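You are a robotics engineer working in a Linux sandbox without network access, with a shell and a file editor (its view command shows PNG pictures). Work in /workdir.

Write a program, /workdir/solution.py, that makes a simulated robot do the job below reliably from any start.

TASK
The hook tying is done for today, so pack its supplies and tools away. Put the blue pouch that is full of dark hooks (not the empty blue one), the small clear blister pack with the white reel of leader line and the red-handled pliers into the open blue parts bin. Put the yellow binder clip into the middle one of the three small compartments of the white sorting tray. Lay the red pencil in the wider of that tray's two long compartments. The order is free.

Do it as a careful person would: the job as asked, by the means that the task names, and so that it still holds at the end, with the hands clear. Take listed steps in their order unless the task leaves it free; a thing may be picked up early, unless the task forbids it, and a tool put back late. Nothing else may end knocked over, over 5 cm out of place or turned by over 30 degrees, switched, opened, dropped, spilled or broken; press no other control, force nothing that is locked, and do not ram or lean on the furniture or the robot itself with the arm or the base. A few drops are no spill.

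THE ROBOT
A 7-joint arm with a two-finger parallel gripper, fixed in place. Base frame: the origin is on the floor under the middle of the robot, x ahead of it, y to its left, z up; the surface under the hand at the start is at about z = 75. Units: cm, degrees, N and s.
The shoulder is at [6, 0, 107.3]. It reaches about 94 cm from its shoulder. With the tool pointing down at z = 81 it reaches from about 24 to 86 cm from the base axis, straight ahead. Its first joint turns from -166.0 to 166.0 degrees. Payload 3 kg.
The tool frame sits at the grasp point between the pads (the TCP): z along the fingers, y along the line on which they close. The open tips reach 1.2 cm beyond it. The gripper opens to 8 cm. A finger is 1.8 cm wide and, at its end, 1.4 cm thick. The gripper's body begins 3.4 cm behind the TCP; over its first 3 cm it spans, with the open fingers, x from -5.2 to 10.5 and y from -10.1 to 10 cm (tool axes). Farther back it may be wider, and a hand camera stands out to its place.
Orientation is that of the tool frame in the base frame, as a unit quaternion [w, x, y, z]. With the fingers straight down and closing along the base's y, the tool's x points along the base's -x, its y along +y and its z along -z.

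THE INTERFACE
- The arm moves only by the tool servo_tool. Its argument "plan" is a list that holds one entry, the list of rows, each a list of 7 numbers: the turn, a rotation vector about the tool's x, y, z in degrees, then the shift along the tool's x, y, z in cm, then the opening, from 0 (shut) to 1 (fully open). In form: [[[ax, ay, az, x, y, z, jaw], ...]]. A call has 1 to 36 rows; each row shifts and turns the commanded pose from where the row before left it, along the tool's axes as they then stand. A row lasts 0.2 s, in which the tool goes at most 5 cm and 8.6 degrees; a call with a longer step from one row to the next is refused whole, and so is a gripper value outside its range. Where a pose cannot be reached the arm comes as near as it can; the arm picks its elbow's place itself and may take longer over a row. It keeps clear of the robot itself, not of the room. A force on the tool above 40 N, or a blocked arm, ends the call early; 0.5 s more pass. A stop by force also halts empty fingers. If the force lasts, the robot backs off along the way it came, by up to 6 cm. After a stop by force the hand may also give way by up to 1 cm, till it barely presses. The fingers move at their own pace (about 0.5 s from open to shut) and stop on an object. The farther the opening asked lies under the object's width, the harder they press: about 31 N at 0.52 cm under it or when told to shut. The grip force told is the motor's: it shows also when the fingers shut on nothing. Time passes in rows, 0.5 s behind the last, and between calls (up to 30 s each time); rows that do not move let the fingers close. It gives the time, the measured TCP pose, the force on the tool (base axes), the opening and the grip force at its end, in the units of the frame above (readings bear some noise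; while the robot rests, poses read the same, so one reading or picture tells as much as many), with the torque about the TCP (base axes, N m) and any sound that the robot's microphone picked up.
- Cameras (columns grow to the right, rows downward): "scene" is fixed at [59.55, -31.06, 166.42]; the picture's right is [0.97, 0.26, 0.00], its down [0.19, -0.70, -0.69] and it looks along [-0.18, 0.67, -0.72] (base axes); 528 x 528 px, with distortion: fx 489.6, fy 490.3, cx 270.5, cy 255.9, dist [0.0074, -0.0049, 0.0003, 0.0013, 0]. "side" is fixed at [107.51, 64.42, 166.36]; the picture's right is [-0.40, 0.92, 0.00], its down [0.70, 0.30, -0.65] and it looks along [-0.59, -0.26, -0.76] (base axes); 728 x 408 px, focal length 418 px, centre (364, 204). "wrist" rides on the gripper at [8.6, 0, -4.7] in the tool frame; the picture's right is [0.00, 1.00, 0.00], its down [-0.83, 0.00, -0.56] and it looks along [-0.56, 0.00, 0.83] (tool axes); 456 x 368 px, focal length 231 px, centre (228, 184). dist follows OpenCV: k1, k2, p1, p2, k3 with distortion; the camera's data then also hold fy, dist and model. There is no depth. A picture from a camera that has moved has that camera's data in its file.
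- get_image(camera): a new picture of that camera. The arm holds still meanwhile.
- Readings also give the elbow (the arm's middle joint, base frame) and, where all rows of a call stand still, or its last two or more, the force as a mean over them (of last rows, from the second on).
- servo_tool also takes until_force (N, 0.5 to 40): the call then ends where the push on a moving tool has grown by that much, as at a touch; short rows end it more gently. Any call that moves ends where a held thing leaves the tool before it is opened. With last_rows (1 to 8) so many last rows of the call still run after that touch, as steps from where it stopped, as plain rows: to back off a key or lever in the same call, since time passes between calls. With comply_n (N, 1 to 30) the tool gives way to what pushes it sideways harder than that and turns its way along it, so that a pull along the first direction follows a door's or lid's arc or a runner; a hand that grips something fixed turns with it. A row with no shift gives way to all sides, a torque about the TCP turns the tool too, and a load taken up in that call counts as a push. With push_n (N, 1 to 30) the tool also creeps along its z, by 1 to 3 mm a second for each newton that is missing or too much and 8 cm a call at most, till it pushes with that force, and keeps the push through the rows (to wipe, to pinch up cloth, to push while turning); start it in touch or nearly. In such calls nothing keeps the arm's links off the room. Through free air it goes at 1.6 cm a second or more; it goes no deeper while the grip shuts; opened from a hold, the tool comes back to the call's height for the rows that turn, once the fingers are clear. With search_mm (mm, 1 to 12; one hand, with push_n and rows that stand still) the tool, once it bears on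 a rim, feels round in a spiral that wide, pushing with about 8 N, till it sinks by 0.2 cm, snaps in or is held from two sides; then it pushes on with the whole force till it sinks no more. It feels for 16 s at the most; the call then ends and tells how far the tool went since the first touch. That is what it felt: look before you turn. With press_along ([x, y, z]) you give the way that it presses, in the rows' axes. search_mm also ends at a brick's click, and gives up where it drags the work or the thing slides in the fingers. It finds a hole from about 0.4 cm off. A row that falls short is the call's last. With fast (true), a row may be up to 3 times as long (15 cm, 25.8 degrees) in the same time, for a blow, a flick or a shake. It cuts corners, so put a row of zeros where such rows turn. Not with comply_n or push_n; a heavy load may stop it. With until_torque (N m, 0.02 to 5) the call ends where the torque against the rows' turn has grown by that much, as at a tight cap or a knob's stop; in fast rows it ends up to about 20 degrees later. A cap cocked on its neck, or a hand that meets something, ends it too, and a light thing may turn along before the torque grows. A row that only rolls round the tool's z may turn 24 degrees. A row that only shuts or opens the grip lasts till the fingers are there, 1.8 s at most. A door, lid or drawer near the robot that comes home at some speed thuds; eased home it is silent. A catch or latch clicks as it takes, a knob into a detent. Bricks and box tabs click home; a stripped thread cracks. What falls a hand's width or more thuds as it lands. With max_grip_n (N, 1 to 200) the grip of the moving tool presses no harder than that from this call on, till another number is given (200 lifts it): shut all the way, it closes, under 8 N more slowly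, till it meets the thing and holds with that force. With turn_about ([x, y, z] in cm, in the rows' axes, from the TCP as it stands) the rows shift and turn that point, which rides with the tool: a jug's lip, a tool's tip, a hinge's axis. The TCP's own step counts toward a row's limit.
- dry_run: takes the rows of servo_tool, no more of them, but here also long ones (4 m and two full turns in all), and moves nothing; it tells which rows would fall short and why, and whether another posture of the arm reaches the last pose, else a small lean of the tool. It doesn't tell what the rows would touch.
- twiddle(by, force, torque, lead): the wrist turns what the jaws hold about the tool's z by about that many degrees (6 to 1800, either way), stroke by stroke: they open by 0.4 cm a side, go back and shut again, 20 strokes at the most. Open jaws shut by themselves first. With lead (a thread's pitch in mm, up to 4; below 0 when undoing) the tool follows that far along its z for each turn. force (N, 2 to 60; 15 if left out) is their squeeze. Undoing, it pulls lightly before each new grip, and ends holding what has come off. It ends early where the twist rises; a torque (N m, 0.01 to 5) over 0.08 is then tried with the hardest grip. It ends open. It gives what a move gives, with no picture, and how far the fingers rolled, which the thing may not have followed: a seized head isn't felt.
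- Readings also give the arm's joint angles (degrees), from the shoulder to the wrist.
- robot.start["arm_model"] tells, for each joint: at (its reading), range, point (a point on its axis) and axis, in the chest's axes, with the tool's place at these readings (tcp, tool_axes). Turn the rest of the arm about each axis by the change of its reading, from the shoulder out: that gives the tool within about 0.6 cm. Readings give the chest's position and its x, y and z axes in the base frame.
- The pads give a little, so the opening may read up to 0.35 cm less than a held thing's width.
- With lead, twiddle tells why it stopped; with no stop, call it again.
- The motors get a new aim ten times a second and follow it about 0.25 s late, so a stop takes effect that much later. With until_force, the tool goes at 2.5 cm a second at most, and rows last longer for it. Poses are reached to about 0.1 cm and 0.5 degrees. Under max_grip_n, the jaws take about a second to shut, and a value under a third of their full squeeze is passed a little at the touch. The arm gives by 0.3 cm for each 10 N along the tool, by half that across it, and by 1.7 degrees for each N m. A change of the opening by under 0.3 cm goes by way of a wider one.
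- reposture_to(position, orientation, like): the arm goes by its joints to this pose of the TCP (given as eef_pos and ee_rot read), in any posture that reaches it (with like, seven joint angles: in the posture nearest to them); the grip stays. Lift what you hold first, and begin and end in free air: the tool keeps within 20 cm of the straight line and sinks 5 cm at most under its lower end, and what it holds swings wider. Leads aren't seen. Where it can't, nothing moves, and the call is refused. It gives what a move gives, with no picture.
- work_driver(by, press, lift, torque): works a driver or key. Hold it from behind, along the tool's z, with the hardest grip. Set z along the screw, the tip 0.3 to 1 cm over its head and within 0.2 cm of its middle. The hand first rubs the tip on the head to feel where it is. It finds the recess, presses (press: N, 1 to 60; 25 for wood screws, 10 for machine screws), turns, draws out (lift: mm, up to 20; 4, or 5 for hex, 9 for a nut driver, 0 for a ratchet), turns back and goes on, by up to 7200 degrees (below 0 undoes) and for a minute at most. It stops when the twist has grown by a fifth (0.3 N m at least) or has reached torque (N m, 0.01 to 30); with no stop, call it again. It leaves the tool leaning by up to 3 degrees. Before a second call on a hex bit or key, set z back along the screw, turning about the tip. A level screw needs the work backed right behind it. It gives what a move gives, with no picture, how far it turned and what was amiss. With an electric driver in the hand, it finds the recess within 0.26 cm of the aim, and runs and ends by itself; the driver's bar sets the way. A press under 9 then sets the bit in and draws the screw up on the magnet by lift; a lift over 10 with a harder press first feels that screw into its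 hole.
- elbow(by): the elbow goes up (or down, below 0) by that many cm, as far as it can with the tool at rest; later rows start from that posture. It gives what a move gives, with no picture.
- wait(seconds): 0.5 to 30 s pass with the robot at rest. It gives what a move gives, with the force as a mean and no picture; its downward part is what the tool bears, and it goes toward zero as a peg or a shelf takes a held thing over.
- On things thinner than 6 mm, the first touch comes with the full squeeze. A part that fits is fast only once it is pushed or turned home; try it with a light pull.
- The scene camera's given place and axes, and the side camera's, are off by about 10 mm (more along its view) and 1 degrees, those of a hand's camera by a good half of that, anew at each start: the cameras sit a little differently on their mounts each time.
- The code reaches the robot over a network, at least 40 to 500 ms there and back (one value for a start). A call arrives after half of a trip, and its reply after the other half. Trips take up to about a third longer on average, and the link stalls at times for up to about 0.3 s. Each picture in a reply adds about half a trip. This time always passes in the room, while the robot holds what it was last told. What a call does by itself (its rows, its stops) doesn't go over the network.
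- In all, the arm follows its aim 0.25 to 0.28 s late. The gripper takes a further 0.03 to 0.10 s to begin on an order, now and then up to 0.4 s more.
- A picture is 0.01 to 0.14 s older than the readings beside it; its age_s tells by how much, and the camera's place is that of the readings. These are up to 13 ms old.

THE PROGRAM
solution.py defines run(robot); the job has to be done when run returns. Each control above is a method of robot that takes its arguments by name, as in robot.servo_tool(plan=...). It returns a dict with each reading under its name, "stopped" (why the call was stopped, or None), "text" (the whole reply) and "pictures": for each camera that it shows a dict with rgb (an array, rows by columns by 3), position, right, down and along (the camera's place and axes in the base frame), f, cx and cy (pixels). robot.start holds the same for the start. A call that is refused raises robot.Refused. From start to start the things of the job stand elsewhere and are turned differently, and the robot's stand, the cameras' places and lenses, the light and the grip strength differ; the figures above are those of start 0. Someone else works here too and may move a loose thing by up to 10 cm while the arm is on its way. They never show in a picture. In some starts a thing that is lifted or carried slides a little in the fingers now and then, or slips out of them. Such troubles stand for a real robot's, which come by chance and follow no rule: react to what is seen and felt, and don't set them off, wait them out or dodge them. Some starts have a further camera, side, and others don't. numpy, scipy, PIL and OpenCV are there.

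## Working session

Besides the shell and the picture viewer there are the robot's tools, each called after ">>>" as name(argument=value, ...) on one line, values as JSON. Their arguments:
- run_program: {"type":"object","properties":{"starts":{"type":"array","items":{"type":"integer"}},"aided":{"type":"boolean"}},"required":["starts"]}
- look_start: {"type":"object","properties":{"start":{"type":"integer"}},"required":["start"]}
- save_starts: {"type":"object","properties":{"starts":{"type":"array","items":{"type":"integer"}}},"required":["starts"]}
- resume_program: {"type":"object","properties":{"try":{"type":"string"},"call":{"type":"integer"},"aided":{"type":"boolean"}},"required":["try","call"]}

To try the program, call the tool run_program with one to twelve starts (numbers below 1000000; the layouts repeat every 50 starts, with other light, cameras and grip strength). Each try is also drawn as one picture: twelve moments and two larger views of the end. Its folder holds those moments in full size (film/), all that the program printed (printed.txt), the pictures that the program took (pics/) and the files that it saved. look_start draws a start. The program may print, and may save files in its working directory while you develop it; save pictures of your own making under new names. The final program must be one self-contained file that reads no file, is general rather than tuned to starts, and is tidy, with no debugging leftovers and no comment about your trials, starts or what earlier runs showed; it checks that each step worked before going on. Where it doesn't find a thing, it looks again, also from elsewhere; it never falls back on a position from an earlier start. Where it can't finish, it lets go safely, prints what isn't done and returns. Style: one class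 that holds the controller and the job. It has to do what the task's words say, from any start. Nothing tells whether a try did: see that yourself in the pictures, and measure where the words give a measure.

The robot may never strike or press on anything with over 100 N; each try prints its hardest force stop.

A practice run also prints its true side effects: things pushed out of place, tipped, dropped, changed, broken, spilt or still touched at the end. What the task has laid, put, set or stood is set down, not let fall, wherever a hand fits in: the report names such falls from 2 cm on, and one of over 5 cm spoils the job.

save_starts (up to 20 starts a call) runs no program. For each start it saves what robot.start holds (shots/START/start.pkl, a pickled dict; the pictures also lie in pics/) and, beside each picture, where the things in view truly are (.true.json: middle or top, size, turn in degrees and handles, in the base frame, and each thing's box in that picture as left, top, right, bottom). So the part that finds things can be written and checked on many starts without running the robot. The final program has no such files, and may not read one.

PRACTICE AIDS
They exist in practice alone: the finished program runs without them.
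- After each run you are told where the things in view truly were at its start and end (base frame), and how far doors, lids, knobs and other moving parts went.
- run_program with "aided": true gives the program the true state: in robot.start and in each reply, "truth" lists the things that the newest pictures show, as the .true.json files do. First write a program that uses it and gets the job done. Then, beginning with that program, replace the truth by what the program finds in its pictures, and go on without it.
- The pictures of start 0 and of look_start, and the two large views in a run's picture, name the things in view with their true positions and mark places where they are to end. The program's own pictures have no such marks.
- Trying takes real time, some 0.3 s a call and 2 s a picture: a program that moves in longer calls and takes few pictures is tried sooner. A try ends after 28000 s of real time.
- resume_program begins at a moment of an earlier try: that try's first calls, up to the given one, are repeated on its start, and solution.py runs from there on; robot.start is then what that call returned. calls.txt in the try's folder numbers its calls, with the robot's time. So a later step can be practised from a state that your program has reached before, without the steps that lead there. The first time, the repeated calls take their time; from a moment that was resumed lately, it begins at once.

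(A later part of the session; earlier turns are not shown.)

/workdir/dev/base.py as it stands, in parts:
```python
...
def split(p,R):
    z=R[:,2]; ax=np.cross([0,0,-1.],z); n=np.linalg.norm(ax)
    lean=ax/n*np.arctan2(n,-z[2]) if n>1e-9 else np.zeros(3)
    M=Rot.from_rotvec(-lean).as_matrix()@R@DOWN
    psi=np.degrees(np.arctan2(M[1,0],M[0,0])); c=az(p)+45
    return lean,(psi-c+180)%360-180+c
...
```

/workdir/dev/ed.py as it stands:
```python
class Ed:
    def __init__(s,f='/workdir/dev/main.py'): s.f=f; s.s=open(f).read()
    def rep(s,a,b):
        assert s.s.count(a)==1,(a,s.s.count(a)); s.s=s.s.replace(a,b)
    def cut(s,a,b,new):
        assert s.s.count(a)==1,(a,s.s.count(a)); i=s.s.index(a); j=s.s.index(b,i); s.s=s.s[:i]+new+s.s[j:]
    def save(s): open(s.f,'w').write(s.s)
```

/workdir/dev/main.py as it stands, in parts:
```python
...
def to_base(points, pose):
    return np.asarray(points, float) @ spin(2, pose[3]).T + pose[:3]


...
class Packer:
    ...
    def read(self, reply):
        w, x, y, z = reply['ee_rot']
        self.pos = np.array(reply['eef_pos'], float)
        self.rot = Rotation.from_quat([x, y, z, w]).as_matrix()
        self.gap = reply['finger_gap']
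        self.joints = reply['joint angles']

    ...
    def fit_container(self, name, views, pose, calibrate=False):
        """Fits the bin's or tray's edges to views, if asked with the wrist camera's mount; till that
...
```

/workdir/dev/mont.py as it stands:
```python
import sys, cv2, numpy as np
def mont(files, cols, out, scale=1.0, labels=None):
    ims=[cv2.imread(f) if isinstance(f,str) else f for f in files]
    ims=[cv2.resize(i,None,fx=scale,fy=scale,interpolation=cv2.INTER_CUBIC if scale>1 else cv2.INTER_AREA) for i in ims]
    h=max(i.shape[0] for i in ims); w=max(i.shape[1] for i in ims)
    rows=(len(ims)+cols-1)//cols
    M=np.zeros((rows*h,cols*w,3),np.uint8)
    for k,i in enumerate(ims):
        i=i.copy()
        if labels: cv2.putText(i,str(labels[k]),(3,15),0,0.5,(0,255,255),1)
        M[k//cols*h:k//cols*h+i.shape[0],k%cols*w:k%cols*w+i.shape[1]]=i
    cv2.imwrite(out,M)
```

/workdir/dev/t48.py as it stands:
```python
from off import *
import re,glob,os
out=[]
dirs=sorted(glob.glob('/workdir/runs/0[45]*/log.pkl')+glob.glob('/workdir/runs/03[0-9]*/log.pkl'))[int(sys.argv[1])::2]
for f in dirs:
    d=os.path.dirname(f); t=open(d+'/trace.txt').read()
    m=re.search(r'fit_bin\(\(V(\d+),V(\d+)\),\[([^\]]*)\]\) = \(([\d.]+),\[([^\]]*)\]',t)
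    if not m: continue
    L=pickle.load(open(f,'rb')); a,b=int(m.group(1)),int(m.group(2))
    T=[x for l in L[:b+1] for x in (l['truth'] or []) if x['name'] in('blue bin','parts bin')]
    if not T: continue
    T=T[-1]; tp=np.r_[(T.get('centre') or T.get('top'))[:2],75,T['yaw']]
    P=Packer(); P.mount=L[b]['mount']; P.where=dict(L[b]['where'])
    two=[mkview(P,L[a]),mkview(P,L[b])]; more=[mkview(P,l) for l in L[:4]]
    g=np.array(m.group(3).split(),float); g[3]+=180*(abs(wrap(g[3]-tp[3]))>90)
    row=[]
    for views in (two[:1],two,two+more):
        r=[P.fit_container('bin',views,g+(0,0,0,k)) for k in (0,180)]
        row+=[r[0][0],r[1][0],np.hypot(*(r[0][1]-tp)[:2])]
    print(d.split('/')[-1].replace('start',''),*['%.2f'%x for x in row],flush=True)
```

```bash
cd /workdir/dev; cat > e47.py <<'E'
from ed import Ed
e=Ed()
e.rep('''        """Fits the bin both ways round. Once its front is known, that way counts for more."""
        fits = [self.fit_container('bin', views, pose + (0, 0, 0, turn)) for turn in (0, 180)]
''','''        """Fits the bin both ways round, from a few places along its length.
        Once its front is known, that way counts for more."""
        fits = [self.fit_container('bin', views, np.r_[to_base((0, shift, 0), pose), pose[3] + turn])
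                for shift, turn in itertools.product((0, 2.2, -2.2), (0, 180))]
''')
e.save()
E
python e47.py; python - <<'E'
s=open('t48.py').read()
s=s.replace("r=[P.fit_container('bin',views,g+(0,0,0,k)) for k in (0,180)]","r=[max([P.fit_container('bin',views,np.r_[to_base((0,sh,0),g),g[3]+k]) for sh in (0,2.2,-2.2)],key=first) for k in (0,180)]")
open('t48.py','w').write(s)
E
export OMP_NUM_THREADS=1 OPENBLAS_NUM_THREADS=1; time (python t48.py 0 > o1.txt & python t48.py 1 > o2.txt; wait); cat o1.txt o2.txt | python -c "
import sys,numpy as np
R=[l.split() for l in sys.stdin]; n=[r[0] for r in R]; A=np.array([r[1:] for r in R],float); print(len(A))
for k,name in enumerate(('one','two','six')):
    d=A[:,3*k]-A[:,3*k+1]; o=np.argsort(d)[:6]; print(name,'margin',[(n[i],float(round(d[i],2))) for i in o],'min score',np.sort(A[:,3*k])[:4],'err',np.sort(A[:,3*k+2])[-4:],np.median(A[:,3*k+2]))
"; grep -h 052_42 o1.txt o2.txt
```

```text
152
one margin [('052_42', -0.01), ('037_76', 0.0), ('033_76', 0.04), ('044_156', 0.04), ('037_79', 0.05), ('040_102', 0.05)] min score [0.83 0.85 0.93 0.93] err [0.26 0.26 0.28 0.28] 0.09
two margin [('044_156', 0.09), ('043_161', 0.09), ('040_107', 0.11), ('048_257', 0.12), ('037_79', 0.13), ('037_84', 0.13)] min score [0.86 0.86 0.88 0.91] err [0.23 0.24 0.24 0.24] 0.09
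six margin [('032_61', 0.0), ('031_56', 0.08), ('037_84', 0.14), ('033_73', 0.15), ('048_257', 0.15), ('040_107', 0.15)] min score [0.71 0.82 0.85 0.86] err [0.24 0.24 0.25 0.32] 0.1
052_42 0.94 0.95 0.04 0.99 0.81 0.04 0.96 0.75 0.03
real	5m22.539s
user	10m9.056s
sys	0m8.350s
```

```bash
cd /workdir; cp dev/main.py dev/main_v13.py; cp dev/main.py solution.py; python -m py_compile solution.py; awk 'length>112' solution.py; md5sum solution.py
```

```text
8405b1172d01a91b26e398f7b3c40eac  solution.py
```

>>> run_program(starts=[2002,2006,2010,2014,2018,2022,2026,2030,2034,2038,2042,2046], aided=false)

```text
start 2002: the program ran to its end; ended at 335 s after 148 calls; force stops 1, the hardest at 40 N; side effects: none; picture: runs/053_start2002/film.png
truly, at the start (base frame, cm): hook pouch middle [54.0, 56.7, 76.0]; blue bin top [59.0, 5.4, 75.4], turned 40.0 degrees; leader line pack middle [19.5, 39.0, 76.0], turned 7.0 degrees; binder clip middle [34.8, 29.7, 75.4], turned 23.0 degrees; rig tray top [9.9, 56.4, 75.4], turned 7.0 degrees; pliers middle [47.4, 36.2, 75.8], turned 173.0 degrees; pencil middle [73.2, 20.0, 75.4], turned -110.0 degrees; rig tray top [9.1, 62.3, 75.4], turned 7.0 degrees; clip jaw middle [33.9, 29.3, 75.9], turned to -0.0 degrees (shut 0.0, open 24.0)
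truly, at the end (base frame, cm): hook pouch middle [61.4, 2.6, 80.2]; blue bin top [59.0, 5.4, 75.4], turned 40.0 degrees; leader line pack middle [60.7, 3.6, 77.8], turned -50.0 degrees; binder clip middle [10.0, 56.4, 75.8], turned 8.0 degrees; rig tray top [9.9, 56.4, 75.4], turned 8.0 degrees; pliers middle [60.1, 5.5, 76.2], turned 130.0 degrees; pencil middle [8.1, 62.0, 75.8], turned 8.0 degrees; rig tray top [9.1, 62.3, 75.4], turned 8.0 degrees; clip jaw middle [9.0, 56.3, 76.3], turned to -0.0 degrees (shut 0.0, open 24.0); sorting tray middle [9.4, 60.2, 76.7], turned 8.0 degrees
truly, parts that move: clip jaw turns from 0 (shut) to 24 (open) degrees: -0 at the start, -0 to -0 on the way, -0 at the end
Trouble: stopped in row 7: the force on the tool passed its limit at 40 N (the readings are from after the stop); the commanded pose is now the measured one
Everything is put away.

start 2006: the program ran to its end; ended at 314 s after 137 calls; force stops 0; side effects: none; picture: runs/053_start2006/film.png
truly, at the start (base frame, cm): hook pouch middle [50.5, 60.3, 76.0]; blue bin top [60.8, 6.9, 75.4], turned -23.0 degrees; leader line pack middle [29.5, 57.6, 76.0], turned -132.0 degrees; binder clip middle [29.3, 39.5, 75.4], turned -159.0 degrees; rig tray top [7.5, 72.1, 75.4], turned 149.0 degrees; pliers middle [36.8, 28.7, 75.8], turned -1.0 degrees; pencil middle [57.6, 36.2, 75.4], turned -62.0 degrees; rig tray top [4.4, 67.0, 75.4], turned 149.0 degrees; parts bin middle [60.8, 6.9, 81.2], turned -23.0 degrees
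truly, at the end (base frame, cm): hook pouch middle [62.4, 3.2, 78.7]; leader line pack middle [58.5, 5.2, 77.8], turned 68.0 degrees; binder clip middle [7.4, 72.1, 75.8], turned 149.0 degrees; rig tray top [7.4, 72.1, 75.4], turned 149.0 degrees; pliers middle [61.3, 6.2, 76.2], turned 68.0 degrees; pencil middle [4.7, 66.5, 75.8], turned 149.0 degrees; rig tray top [4.4, 67.0, 75.4], turned 149.0 degrees; sorting tray middle [5.5, 68.8, 76.7], turned 149.0 degrees; clip jaw middle [8.2, 71.6, 76.3], turned to -0.0 degrees (shut 0.0, open 24.0)
truly, parts that move: clip jaw turns from 0 (shut) to 24 (open) degrees: -0 at the start, -0 to -0 on the way, -0 at the end
Everything is put away.

start 2010: the program ran to its end; ended at 317 s after 137 calls; force stops 0; side effects: none; picture: runs/053_start2010/film.png
truly, at the start (base frame, cm): hook pouch middle [50.5, 60.3, 76.0]; blue bin top [68.7, 13.5, 75.4], turned -62.0 degrees; leader line pack middle [23.9, 52.7, 76.0], turned -90.0 degrees; binder clip middle [10.9, 49.7, 75.4], turned 120.0 degrees; rig tray top [7.1, 74.3, 75.4], turned 141.0 degrees; pliers middle [30.6, 42.1, 75.8], turned 46.0 degrees; pencil middle [67.4, 52.6, 75.4], turned -146.0 degrees; rig tray top [3.4, 69.7, 75.4], turned 141.0 degrees
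truly, at the end (base frame, cm): hook pouch middle [66.0, 12.0, 79.9]; blue bin top [68.7, 13.5, 75.4], turned -62.0 degrees; leader line pack middle [67.1, 11.2, 77.8], turned -151.0 degrees; binder clip middle [7.2, 74.6, 75.8], turned 141.0 degrees; rig tray top [7.2, 74.4, 75.4], turned 141.0 degrees; pliers middle [68.5, 12.5, 76.2], turned 28.0 degrees; pencil middle [3.7, 69.8, 75.8], turned 141.0 degrees; rig tray top [3.4, 69.8, 75.4], turned 141.0 degrees; sorting tray middle [4.8, 71.4, 76.7], turned 141.0 degrees; clip jaw middle [8.0, 73.9, 76.3], turned to -0.0 degrees (shut 0.0, open 24.0)
truly, parts that move: clip jaw turns from 0 (shut) to 24 (open) degrees: -0 at the start, -0 to -0 on the way, -0 at the end
Everything is put away.

start 2014: the program ran to its end; ended at 357 s after 167 calls; force stops 0; side effects: none; picture: runs/053_start2014/film.png
truly, at the start (base frame, cm): hook pouch middle [54.0, 63.8, 76.0]; blue bin top [70.1, 17.5, 75.4], turned -51.0 degrees; leader line pack middle [35.1, 59.5, 76.0], turned 39.0 degrees; binder clip middle [31.6, 36.8, 75.4], turned 100.0 degrees; rig tray top [7.0, 67.1, 75.4], turned -136.0 degrees; pliers middle [42.4, 27.6, 75.8], turned -48.0 degrees; pencil middle [58.1, 32.6, 75.4], turned -4.0 degrees; rig tray top [11.1, 62.8, 75.4], turned -136.0 degrees; clip jaw middle [31.8, 35.8, 75.9], turned to -0.0 degrees (shut 0.0, open 24.0)
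truly, at the end (base frame, cm): hook pouch middle [69.9, 16.4, 80.0]; blue bin top [70.1, 17.5, 75.4], turned -51.0 degrees; leader line pack middle [69.1, 14.8, 77.8], turned 40.0 degrees; binder clip middle [6.9, 67.2, 75.8], turned 134.0 degrees; rig tray top [6.9, 67.1, 75.4], turned -135.0 degrees; pliers middle [69.5, 16.2, 76.2], turned 40.0 degrees; pencil middle [11.8, 63.5, 75.8], turned -136.0 degrees; rig tray top [11.1, 62.9, 75.4], turned -135.0 degrees; sorting tray middle [9.6, 64.4, 76.7], turned -135.0 degrees; clip jaw middle [7.6, 66.5, 76.3], turned to -0.0 degrees (shut 0.0, open 24.0)
truly, parts that move: clip jaw turns from 0 (shut) to 24 (open) degrees: -0 at the start, -0 to -0 on the way, -0 at the end
Trouble: no proper hold on the pencil
Trouble: no proper hold on the pencil
Everything is put away.

start 2018: the program ran to its end; ended at 393 s after 153 calls; force stops 0; side effects: none; picture: runs/053_start2018/film.png
truly, at the start (base frame, cm): hook pouch middle [57.5, 60.3, 76.0]; leader line pack middle [34.5, 32.7, 76.0], turned 155.0 degrees; binder clip middle [36.9, 64.1, 75.4], turned -13.0 degrees; rig tray top [13.5, 64.1, 75.4], turned 29.0 degrees; pliers middle [38.6, 43.9, 75.8], turned 143.0 degrees; pencil middle [64.3, 47.9, 75.6], turned -165.0 degrees; rig tray top [10.6, 69.2, 75.4], turned 29.0 degrees; sorting tray middle [11.6, 67.4, 76.7], turned 29.0 degrees
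truly, at the end (base frame, cm): hook pouch middle [69.7, 1.1, 79.6]; leader line pack middle [69.0, 2.3, 77.8], turned 146.0 degrees; binder clip middle [13.5, 63.8, 75.8], turned 119.0 degrees; rig tray top [13.4, 64.0, 75.4], turned 29.0 degrees; pliers middle [66.0, 3.0, 76.2], turned -39.0 degrees; pencil middle [10.6, 69.1, 75.8], turned -151.0 degrees; rig tray top [10.5, 69.2, 75.4], turned 29.0 degrees; clip jaw middle [13.9, 62.9, 76.3], turned to -0.0 degrees (shut 0.0, open 24.0); sorting tray middle [11.6, 67.4, 76.7], turned 29.0 degrees
truly, parts that move: clip jaw turns from 0 (shut) to 24 (open) degrees: -0 at the start, -0 to -0 on the way, -0 at the end
Trouble: stopped in row 19: the held thing left the tool; the commanded pose is now the measured one
Everything is put away.

start 2022: the program ran to its end; ended at 338 s after 158 calls; force stops 0; side effects: none; picture: runs/053_start2022/film.png
truly, at the start (base frame, cm): hook pouch middle [54.0, 56.7, 76.0]; blue bin top [69.8, 13.9, 75.4], turned 31.0 degrees; leader line pack middle [29.1, 45.3, 76.0], turned 23.0 degrees; binder clip middle [39.9, 42.7, 75.4], turned -30.0 degrees; rig tray top [8.0, 58.9, 75.4], turned -96.0 degrees; pliers middle [47.1, 24.1, 75.8], turned 62.0 degrees; pencil middle [68.3, 46.1, 75.5], turned 13.0 degrees; rig tray top [13.9, 58.3, 75.4], turned -96.0 degrees; clip jaw middle [39.0, 43.2, 75.9], turned to -0.0 degrees (shut 0.0, open 24.0)
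truly, at the end (base frame, cm): hook pouch middle [70.5, 12.6, 79.5]; blue bin top [69.8, 13.9, 75.4], turned 30.0 degrees; leader line pack middle [69.7, 10.7, 77.8], turned -60.0 degrees; binder clip middle [8.1, 59.3, 75.8], turned 175.0 degrees; rig tray top [7.9, 59.2, 75.4], turned -95.0 degrees; pliers middle [71.0, 13.5, 76.2], turned 114.0 degrees; pencil middle [13.9, 59.7, 75.8], turned -95.0 degrees; rig tray top [13.8, 58.6, 75.4], turned -95.0 degrees; sorting tray middle [11.7, 58.8, 76.7], turned -95.0 degrees; clip jaw middle [9.2, 59.2, 76.3], turned to -0.0 degrees (shut 0.0, open 24.0)
truly, parts that move: clip jaw turns from 0 (shut) to 24 (open) degrees: -0 at the start, -0 to -0 on the way, -0 at the end
Trouble: stopped in row 15: the held thing left the tool; the commanded pose is now the measured one
Everything is put away.

start 2026: the program ran to its end; ended at 283 s after 136 calls; force stops 0; side effects: none; picture: runs/053_start2026/film.png
truly, at the start (base frame, cm): hook pouch middle [57.5, 53.2, 76.0]; blue bin top [69.2, 25.0, 75.4], turned -44.0 degrees; leader line pack middle [43.1, 36.1, 76.0], turned 45.0 degrees; binder clip middle [33.4, 35.1, 75.4], turned 125.0 degrees; rig tray top [12.1, 64.7, 75.4], turned 113.0 degrees; pliers middle [34.7, 23.2, 75.8], turned -62.0 degrees; pencil middle [60.9, 38.9, 75.5], turned -151.0 degrees; rig tray top [6.7, 62.4, 75.4], turned 113.0 degrees; clip jaw middle [33.9, 34.3, 75.9], turned to -0.0 degrees (shut 0.0, open 24.0)
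truly, at the end (base frame, cm): hook pouch middle [67.8, 23.2, 80.1]; blue bin top [69.2, 25.0, 75.4], turned -44.0 degrees; leader line pack middle [68.3, 22.4, 77.9], turned 45.0 degrees; binder clip middle [12.2, 64.8, 75.8], turned 111.0 degrees; rig tray top [12.2, 64.7, 75.4], turned 113.0 degrees; pliers middle [68.4, 25.4, 76.2], turned -135.0 degrees; pencil middle [6.9, 62.2, 75.8], turned 113.0 degrees; rig tray top [6.7, 62.4, 75.4], turned 113.0 degrees; sorting tray middle [8.7, 63.2, 76.7], turned 113.0 degrees; clip jaw middle [12.6, 63.9, 76.3], turned to -0.0 degrees (shut 0.0, open 24.0)
truly, parts that move: clip jaw turns from 0 (shut) to 24 (open) degrees: -0 at the start, -0 to -0 on the way, -0 at the end
Everything is put away.

start 2030: the program ran to its end; ended at 315 s after 133 calls; force stops 0; side effects: none; picture: runs/053_start2030/film.png
truly, at the start (base frame, cm): hook pouch middle [78.3, 6.9, 76.0]; blue bin top [61.0, -32.6, 75.4], turned 42.0 degrees; leader line pack middle [59.8, 3.7, 76.0], turned -30.0 degrees; binder clip middle [41.8, 13.1, 75.4], turned -116.0 degrees; rig tray top [55.2, 44.1, 75.4], turned 98.0 degrees; pliers middle [43.1, -5.2, 75.8], turned 59.0 degrees; pencil middle [76.5, -35.5, 75.4], turned 91.0 degrees; rig tray top [49.3, 43.3, 75.4], turned 98.0 degrees
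truly, at the end (base frame, cm): hook pouch middle [63.0, -34.2, 79.5]; blue bin top [61.0, -32.6, 75.4], turned 42.0 degrees; leader line pack middle [61.7, -35.3, 77.8], turned -49.0 degrees; binder clip middle [55.2, 44.3, 75.8], turned -82.0 degrees; rig tray top [55.2, 44.1, 75.4], turned 98.0 degrees; pliers middle [60.3, -33.2, 76.2], turned -49.0 degrees; pencil middle [49.4, 43.1, 75.8], turned 99.0 degrees; rig tray top [49.3, 43.3, 75.4], turned 98.0 degrees; sorting tray middle [51.4, 43.6, 76.7], turned 98.0 degrees; clip jaw middle [55.1, 45.3, 76.3], turned to -0.0 degrees (shut 0.0, open 24.0)
truly, parts that move: clip jaw turns from 0 (shut) to 24 (open) degrees: -0 at the start, -0 to -0 on the way, -0 at the end
Everything is put away.

start 2034: the program ran to its end; ended at 322 s after 137 calls; force stops 0; side effects: none; picture: runs/053_start2034/film.png
truly, at the start (base frame, cm): hook pouch middle [46.9, 56.7, 76.0]; blue bin top [68.0, 9.3, 75.4], turned -177.0 degrees; leader line pack middle [36.4, 40.8, 76.0], turned -115.0 degrees; rig tray top [5.9, 59.7, 75.4], turned 66.0 degrees; pliers middle [31.8, 24.8, 75.8], turned 52.0 degrees; pencil middle [59.0, 38.8, 75.4], turned -66.0 degrees; rig tray top [0.5, 62.1, 75.4], turned 66.0 degrees; parts bin middle [68.0, 9.3, 81.2], turned -177.0 degrees
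truly, at the end (base frame, cm): hook pouch middle [65.7, 14.5, 79.5]; leader line pack middle [66.2, 12.0, 77.9], turned 91.0 degrees; binder clip middle [5.7, 59.9, 75.8], turned 163.0 degrees; rig tray top [6.0, 59.9, 75.4], turned 66.0 degrees; pliers middle [68.8, 9.7, 76.2], turned 93.0 degrees; pencil middle [0.7, 62.2, 75.8], turned 67.0 degrees; rig tray top [0.5, 62.3, 75.4], turned 66.0 degrees; clip jaw middle [6.7, 59.6, 76.3], turned to -0.0 degrees (shut 0.0, open 24.0); sorting tray middle [2.5, 61.4, 76.7], turned 66.0 degrees
truly, parts that move: clip jaw turns from 0 (shut) to 24 (open) degrees: -0 at the start, -0 to -0 on the way, -0 at the end
Everything is put away.

start 2038: the program ran to its end; ended at 593 s after 251 calls; force stops 0; side effects: none; picture: runs/053_start2038/film.png
truly, at the start (base frame, cm): hook pouch middle [73.3, 16.9, 76.0]; blue bin top [51.9, -16.9, 75.4], turned -67.0 degrees; leader line pack middle [55.9, 24.1, 76.0], turned -3.0 degrees; binder clip middle [49.8, 33.7, 75.4], turned 20.0 degrees; rig tray top [44.8, 59.5, 75.4], turned -5.0 degrees; pliers middle [47.3, 11.5, 75.8], turned -88.0 degrees; pencil middle [92.3, -12.1, 75.4], turned 89.0 degrees; rig tray top [45.3, 65.4, 75.4], turned -5.0 degrees; clip jaw middle [48.8, 33.3, 75.9], turned to -0.0 degrees (shut 0.0, open 24.0); sorting tray middle [45.1, 63.3, 76.7], turned -5.0 degrees
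truly, at the end (base frame, cm): hook pouch middle [50.3, -17.9, 79.8]; blue bin top [51.9, -16.9, 75.4], turned -67.0 degrees; leader line pack middle [48.9, -16.8, 77.8], turned -156.0 degrees; binder clip middle [44.1, 60.4, 75.8], turned 88.0 degrees; rig tray top [44.8, 59.5, 75.4], turned -5.0 degrees; pliers middle [50.7, -16.5, 76.2], turned -157.0 degrees; pencil middle [45.7, 65.3, 75.8], turned 175.0 degrees; rig tray top [45.3, 65.4, 75.4], turned -5.0 degrees; clip jaw middle [44.0, 59.4, 76.3], turned to -0.0 degrees (shut 0.0, open 24.0); sorting tray middle [45.1, 63.3, 76.7], turned -5.0 degrees
truly, parts that move: clip jaw turns from 0 (shut) to 24 (open) degrees: -0 at the start, -0 to -0 on the way, -0 at the end
Trouble: the pliers did not stay in place
Trouble: stopped in row 1: the held thing left the tool; the commanded pose is now the measured one
Trouble: there is no room to get at the pencil
Trouble: no proper hold on the pencil
Trouble: no proper hold on the pencil
Trouble: no proper hold on the pencil
Trouble: no proper hold on the pencil
Everything is put away.

start 2042: the program ran to its end; ended at 360 s after 137 calls; force stops 0; side effects: none; picture: runs/053_start2042/film.png
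truly, at the start (base frame, cm): hook pouch middle [57.5, 53.2, 76.0]; blue bin top [66.2, 5.8, 75.4], turned -29.0 degrees; leader line pack middle [32.5, 45.4, 76.0], turned 69.0 degrees; binder clip middle [18.8, 44.5, 75.4], turned -34.0 degrees; rig tray top [3.9, 58.1, 75.4], turned -60.0 degrees; pliers middle [43.0, 26.0, 75.8], turned -82.0 degrees; pencil middle [76.5, 33.1, 75.4], turned 110.0 degrees; rig tray top [9.1, 61.0, 75.4], turned -60.0 degrees; clip jaw middle [17.9, 45.0, 75.9], turned to -0.0 degrees (shut 0.0, open 24.0); sorting tray middle [7.2, 60.0, 76.7], turned -60.0 degrees; foam board middle [54.7, 54.3, 75.3], turned -54.0 degrees
truly, at the end (base frame, cm): hook pouch middle [64.9, 3.3, 80.6]; blue bin top [66.2, 5.8, 75.4], turned -30.0 degrees; leader line pack middle [63.6, 4.1, 77.9], turned -119.0 degrees; binder clip middle [4.0, 58.2, 75.8], turned 30.0 degrees; rig tray top [3.8, 58.1, 75.4], turned -60.0 degrees; pliers middle [65.1, 5.8, 76.2], turned -119.0 degrees; pencil middle [8.5, 61.7, 75.8], turned -60.0 degrees; rig tray top [9.0, 61.0, 75.4], turned -60.0 degrees; clip jaw middle [3.1, 57.7, 76.3], turned to -0.0 degrees (shut 0.0, open 24.0); sorting tray middle [7.1, 59.9, 76.7], turned -60.0 degrees
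truly, parts that move: clip jaw turns from 0 (shut) to 24 (open) degrees: -0 at the start, -0 to -0 on the way, -0 at the end
Everything is put away.

start 2046: the program ran to its end; ended at 380 s after 156 calls; force stops 1, the hardest at 40 N; side effects: none; picture: runs/053_start2046/film.png
truly, at the start (base frame, cm): hook pouch middle [46.9, 56.7, 76.0]; blue bin top [46.8, 23.1, 75.4], turned 119.0 degrees; leader line pack middle [36.4, 42.5, 76.0], turned 168.0 degrees; binder clip middle [13.3, 40.1, 75.4], turned -52.0 degrees; rig tray top [6.1, 55.2, 75.4], turned 18.0 degrees; pliers middle [23.6, 32.7, 75.8], turned -121.0 degrees; pencil middle [59.6, 33.7, 75.4], turned -39.0 degrees; rig tray top [4.3, 60.9, 75.4], turned 18.0 degrees; clip jaw middle [12.7, 40.9, 75.9], turned to -0.0 degrees (shut 0.0, open 24.0)
truly, at the end (base frame, cm): hook pouch middle [46.4, 25.4, 78.5]; blue bin top [46.8, 23.1, 75.4], turned 119.0 degrees; leader line pack middle [49.5, 23.2, 77.8], turned -151.0 degrees; binder clip middle [6.1, 55.0, 75.8], turned -71.0 degrees; rig tray top [6.1, 55.2, 75.4], turned 18.0 degrees; pliers middle [46.7, 24.0, 76.2], turned -152.0 degrees; pencil middle [4.3, 60.7, 75.8], turned -162.0 degrees; rig tray top [4.3, 60.8, 75.4], turned 18.0 degrees; clip jaw middle [5.7, 56.0, 76.3], turned to -0.0 degrees (shut 0.0, open 24.0); sorting tray middle [4.9, 58.8, 76.7], turned 18.0 degrees
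truly, parts that move: clip jaw turns from 0 (shut) to 24 (open) degrees: -0 at the start, -0 to -0 on the way, -0 at the end
Trouble: the pliers did not stay in place
Everything is put away.
```

```bash
cd /workdir && md5sum solution.py dev/main_v13.py && wc -l solution.py && ls && cat dev/ends.py && cat dev/crumb.py && cat dev/lumps.py
```

```text
8405b1172d01a91b26e398f7b3c40eac  solution.py
8405b1172d01a91b26e398f7b3c40eac  dev/main_v13.py
1345 solution.py
__pycache__
dev
pics
runs
shots
solution.py
start0
import sys,glob,cv2; sys.path.insert(0,'/workdir/dev')
from mont import mont
ims=[];labs=[]
for d in sum([sorted(glob.glob('/workdir/runs/'+a)) for a in sys.argv[2:]],[]):
    im=cv2.imread(d+'/film.png')[600:,:640]
    on=im.max((0,2))>0; ims.append(cv2.resize(im[:,120:520],(400,400))); labs.append(d.split('/')[-1])
mont(ims,int(sys.argv[1]),'/workdir/dev/a.png',scale=1.0,labels=labs)
import glob,cv2,numpy as np,pickle,sys,re
# size of the magenta boxes is not needed: use the last logged views that show the foam board
sys.path.insert(0,'/workdir/dev')
from mont import mont
ims=[];labs=[]
for d in sum([sorted(glob.glob('/workdir/runs/'+a)) for a in sys.argv[1:]],[]):
    if not glob.glob(d+'/film/*'): continue
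    im=cv2.imread(sorted(glob.glob(d+'/film/*'))[-1])
    w=((im.min(2)>175)).astype(np.uint8); w=cv2.morphologyEx(w,cv2.MORPH_OPEN,np.ones((9,9),np.uint8))
    first=cv2.imread(sorted(glob.glob(d+'/film/*'))[0]).astype(int)
    blue=((first[...,0]-first[...,2])>70)&(im.min(2)>150)
    blue=cv2.morphologyEx(blue.astype(np.uint8),cv2.MORPH_OPEN,np.ones((3,3),np.uint8))
    if not blue.any(): continue
    ys,xs=np.nonzero(blue); y,x=int(np.median(ys)),int(np.median(xs))
    p=cv2.copyMakeBorder(im,50,50,50,50,cv2.BORDER_CONSTANT)[y:y+100,x:x+100]
    ims.append(cv2.resize(p,None,fx=1.5,fy=1.5)); labs.append(d.split('/')[-1].replace('start',''))
mont(ims,10,'/workdir/dev/a.png',scale=1.0,labels=labs)
import glob,cv2,numpy as np,sys,re,os
def lost(d):
    im=cv2.imread(d+'/film.png')[600:,:640].astype(int); b,g,r=im[...,0],im[...,1],im[...,2]
    mag=((r-g>55)&(b-g>55)).astype(np.uint8)
    blue=((b-r>70)&(b-g>45)&(g>25)&(mag==0)).astype(np.uint8); blue=cv2.morphologyEx(blue,cv2.MORPH_CLOSE,np.ones((11,11),np.uint8))
    n,lab,st,_=cv2.connectedComponentsWithStats(blue)
    if n<2: return None
    x,y,w,h,a=st[1+st[1:,4].argmax()]
    out=0
    for k,ax in (((1,25),0),((25,1),1)):
        m=cv2.morphologyEx(mag,cv2.MORPH_OPEN,np.ones(k,np.uint8)); 
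        for X,Y,W,H,A in cv2.connectedComponentsWithStats(m)[2][1:]:
            if X<x+w-4 and X+W>x+4 and Y<y+h-4 and Y+H>y+4:
                out=max(out,x-X,X+W-x-w,y-Y,Y+H-y-h)
    return out
def gaps(d):
    if not os.path.exists(d+'/trace.txt'): return ''
    t=open(d+'/trace.txt').read(); o=[]
    for m in re.finditer(r"> pick\(pouch,\{'x': 0, 'heading': (\d+), 'twist': 0, 'pitch': (\d+), 'roll': (-?\d+).*?(?=> (?:lies|recover))",t,re.S):
        z=re.findall(r'#\d+ t\d+ p\[.*?, ([\d.]+)\] g([\d.]+)',m.group(0)); g=[(a,b) for a,b in z if float(b)<7.5]
        o.append('p%s z%s '%(m.group(2),g[0][0] if g else '')+'/'.join(b[:3] for a,b in g))
    return ' | '.join(o)
if __name__=='__main__':
    N=L=0
    for d in sum([sorted(glob.glob('/workdir/runs/'+a)) for a in sys.argv[2:]],[]):
        g=gaps(d)
        if os.path.exists(d+'/trace.txt') and not g: continue
        o=lost(d); N+=1; L+=(o or 0)>12
        if (o or 0)>12 or sys.argv[1]=='all': print(d.split('/')[-1].replace('start',''),'LOST' if (o or 0)>12 else '    ',g)
    print(L,'of',N)
```

```bash
cd /workdir && python dev/ends.py 4 "053*"; ls -la dev/a.png
```

```text
-rw-r--r-- 1 agent agent 2488071 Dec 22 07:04 dev/a.png
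```

View /workdir/dev/a.png

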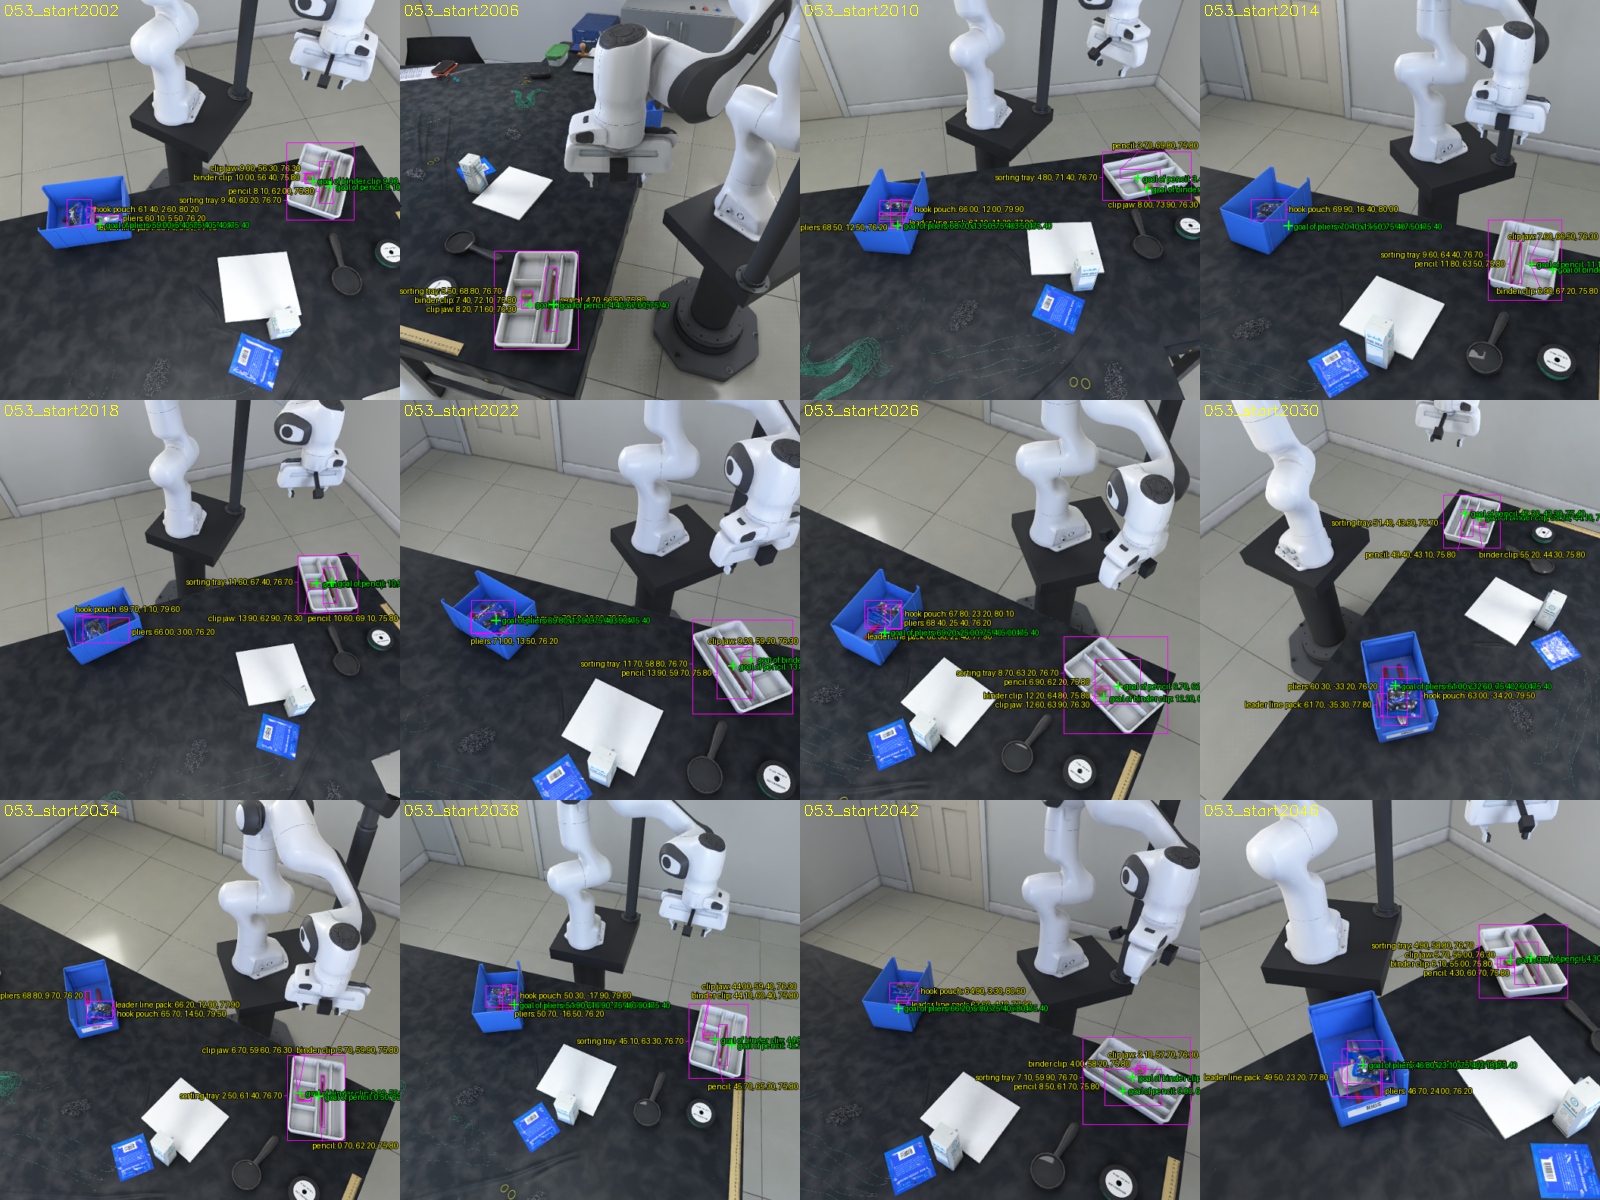

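```bash
cd /workdir && python dev/lumps.py lost "053*"; ls runs | tail -20; ls runs/053*2002*
```

```text
0 of 12
050_start49
051_start1037
052_start1016
052_start1023
052_start227
052_start250
052_start40
052_start42
053_start2002
053_start2006
053_start2010
053_start2014
053_start2018
053_start2022
053_start2026
053_start2030
053_start2034
053_start2038
053_start2042
053_start2046
calls.txt
film
film.png
pics
printed.txt
solution.py
```

```bash
cd /workdir && for d in runs/053*; do echo "== $d"; cat $d/printed.txt | head -20; tail -1 $d/calls.txt | cut -c1-200; grep -n -i "stop\|force" $d/calls.txt | grep -v until_force | head -5 | cut -c1-250; done; head -12 runs/053_start2002/calls.txt | cut -c1-200
```

```text
== runs/053_start2002
Trouble: stopped in row 7: the force on the tool passed its limit at 40 N (the readings are from after the stop); the commanded pose is now the measured one
Everything is put away.
148 334.6 s servo_tool
== runs/053_start2006
Everything is put away.
137 313.8 s servo_tool
== runs/053_start2010
Everything is put away.
137 317.3 s servo_tool
== runs/053_start2014
Trouble: no proper hold on the pencil
Trouble: no proper hold on the pencil
Everything is put away.
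167 357.2 s servo_tool
== runs/053_start2018
Trouble: stopped in row 19: the held thing left the tool; the commanded pose is now the measured one
Everything is put away.
153 392.4 s servo_tool
== runs/053_start2022
Trouble: stopped in row 15: the held thing left the tool; the commanded pose is now the measured one
Everything is put away.
158 337.7 s servo_tool
== runs/053_start2026
Everything is put away.
136 282.5 s servo_tool
== runs/053_start2030
Everything is put away.
133 315.1 s servo_tool
== runs/053_start2034
Everything is put away.
137 321.5 s servo_tool
== runs/053_start2038
Trouble: the pliers did not stay in place
Trouble: stopped in row 1: the held thing left the tool; the commanded pose is now the measured one
Trouble: there is no room to get at the pencil
Trouble: no proper hold on the pencil
Trouble: no proper hold on the pencil
Trouble: no proper hold on the pencil
Trouble: no proper hold on the pencil
Everything is put away.
251 592.5 s servo_tool
== runs/053_start2042
Everything is put away.
137 359.4 s servo_tool
== runs/053_start2046
Trouble: the pliers did not stay in place
Everything is put away.
156 380.1 s elbow
1 6.2 s servo_tool
2 6.4 s get_image
3 9.2 s servo_tool
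4 9.4 s get_image
5 12.2 s servo_tool
6 12.3 s get_image
7 15.2 s servo_tool
8 15.3 s get_image
9 15.7 s get_image
10 16.2 s get_image
11 22.4 s servo_tool
12 22.5 s get_image
```

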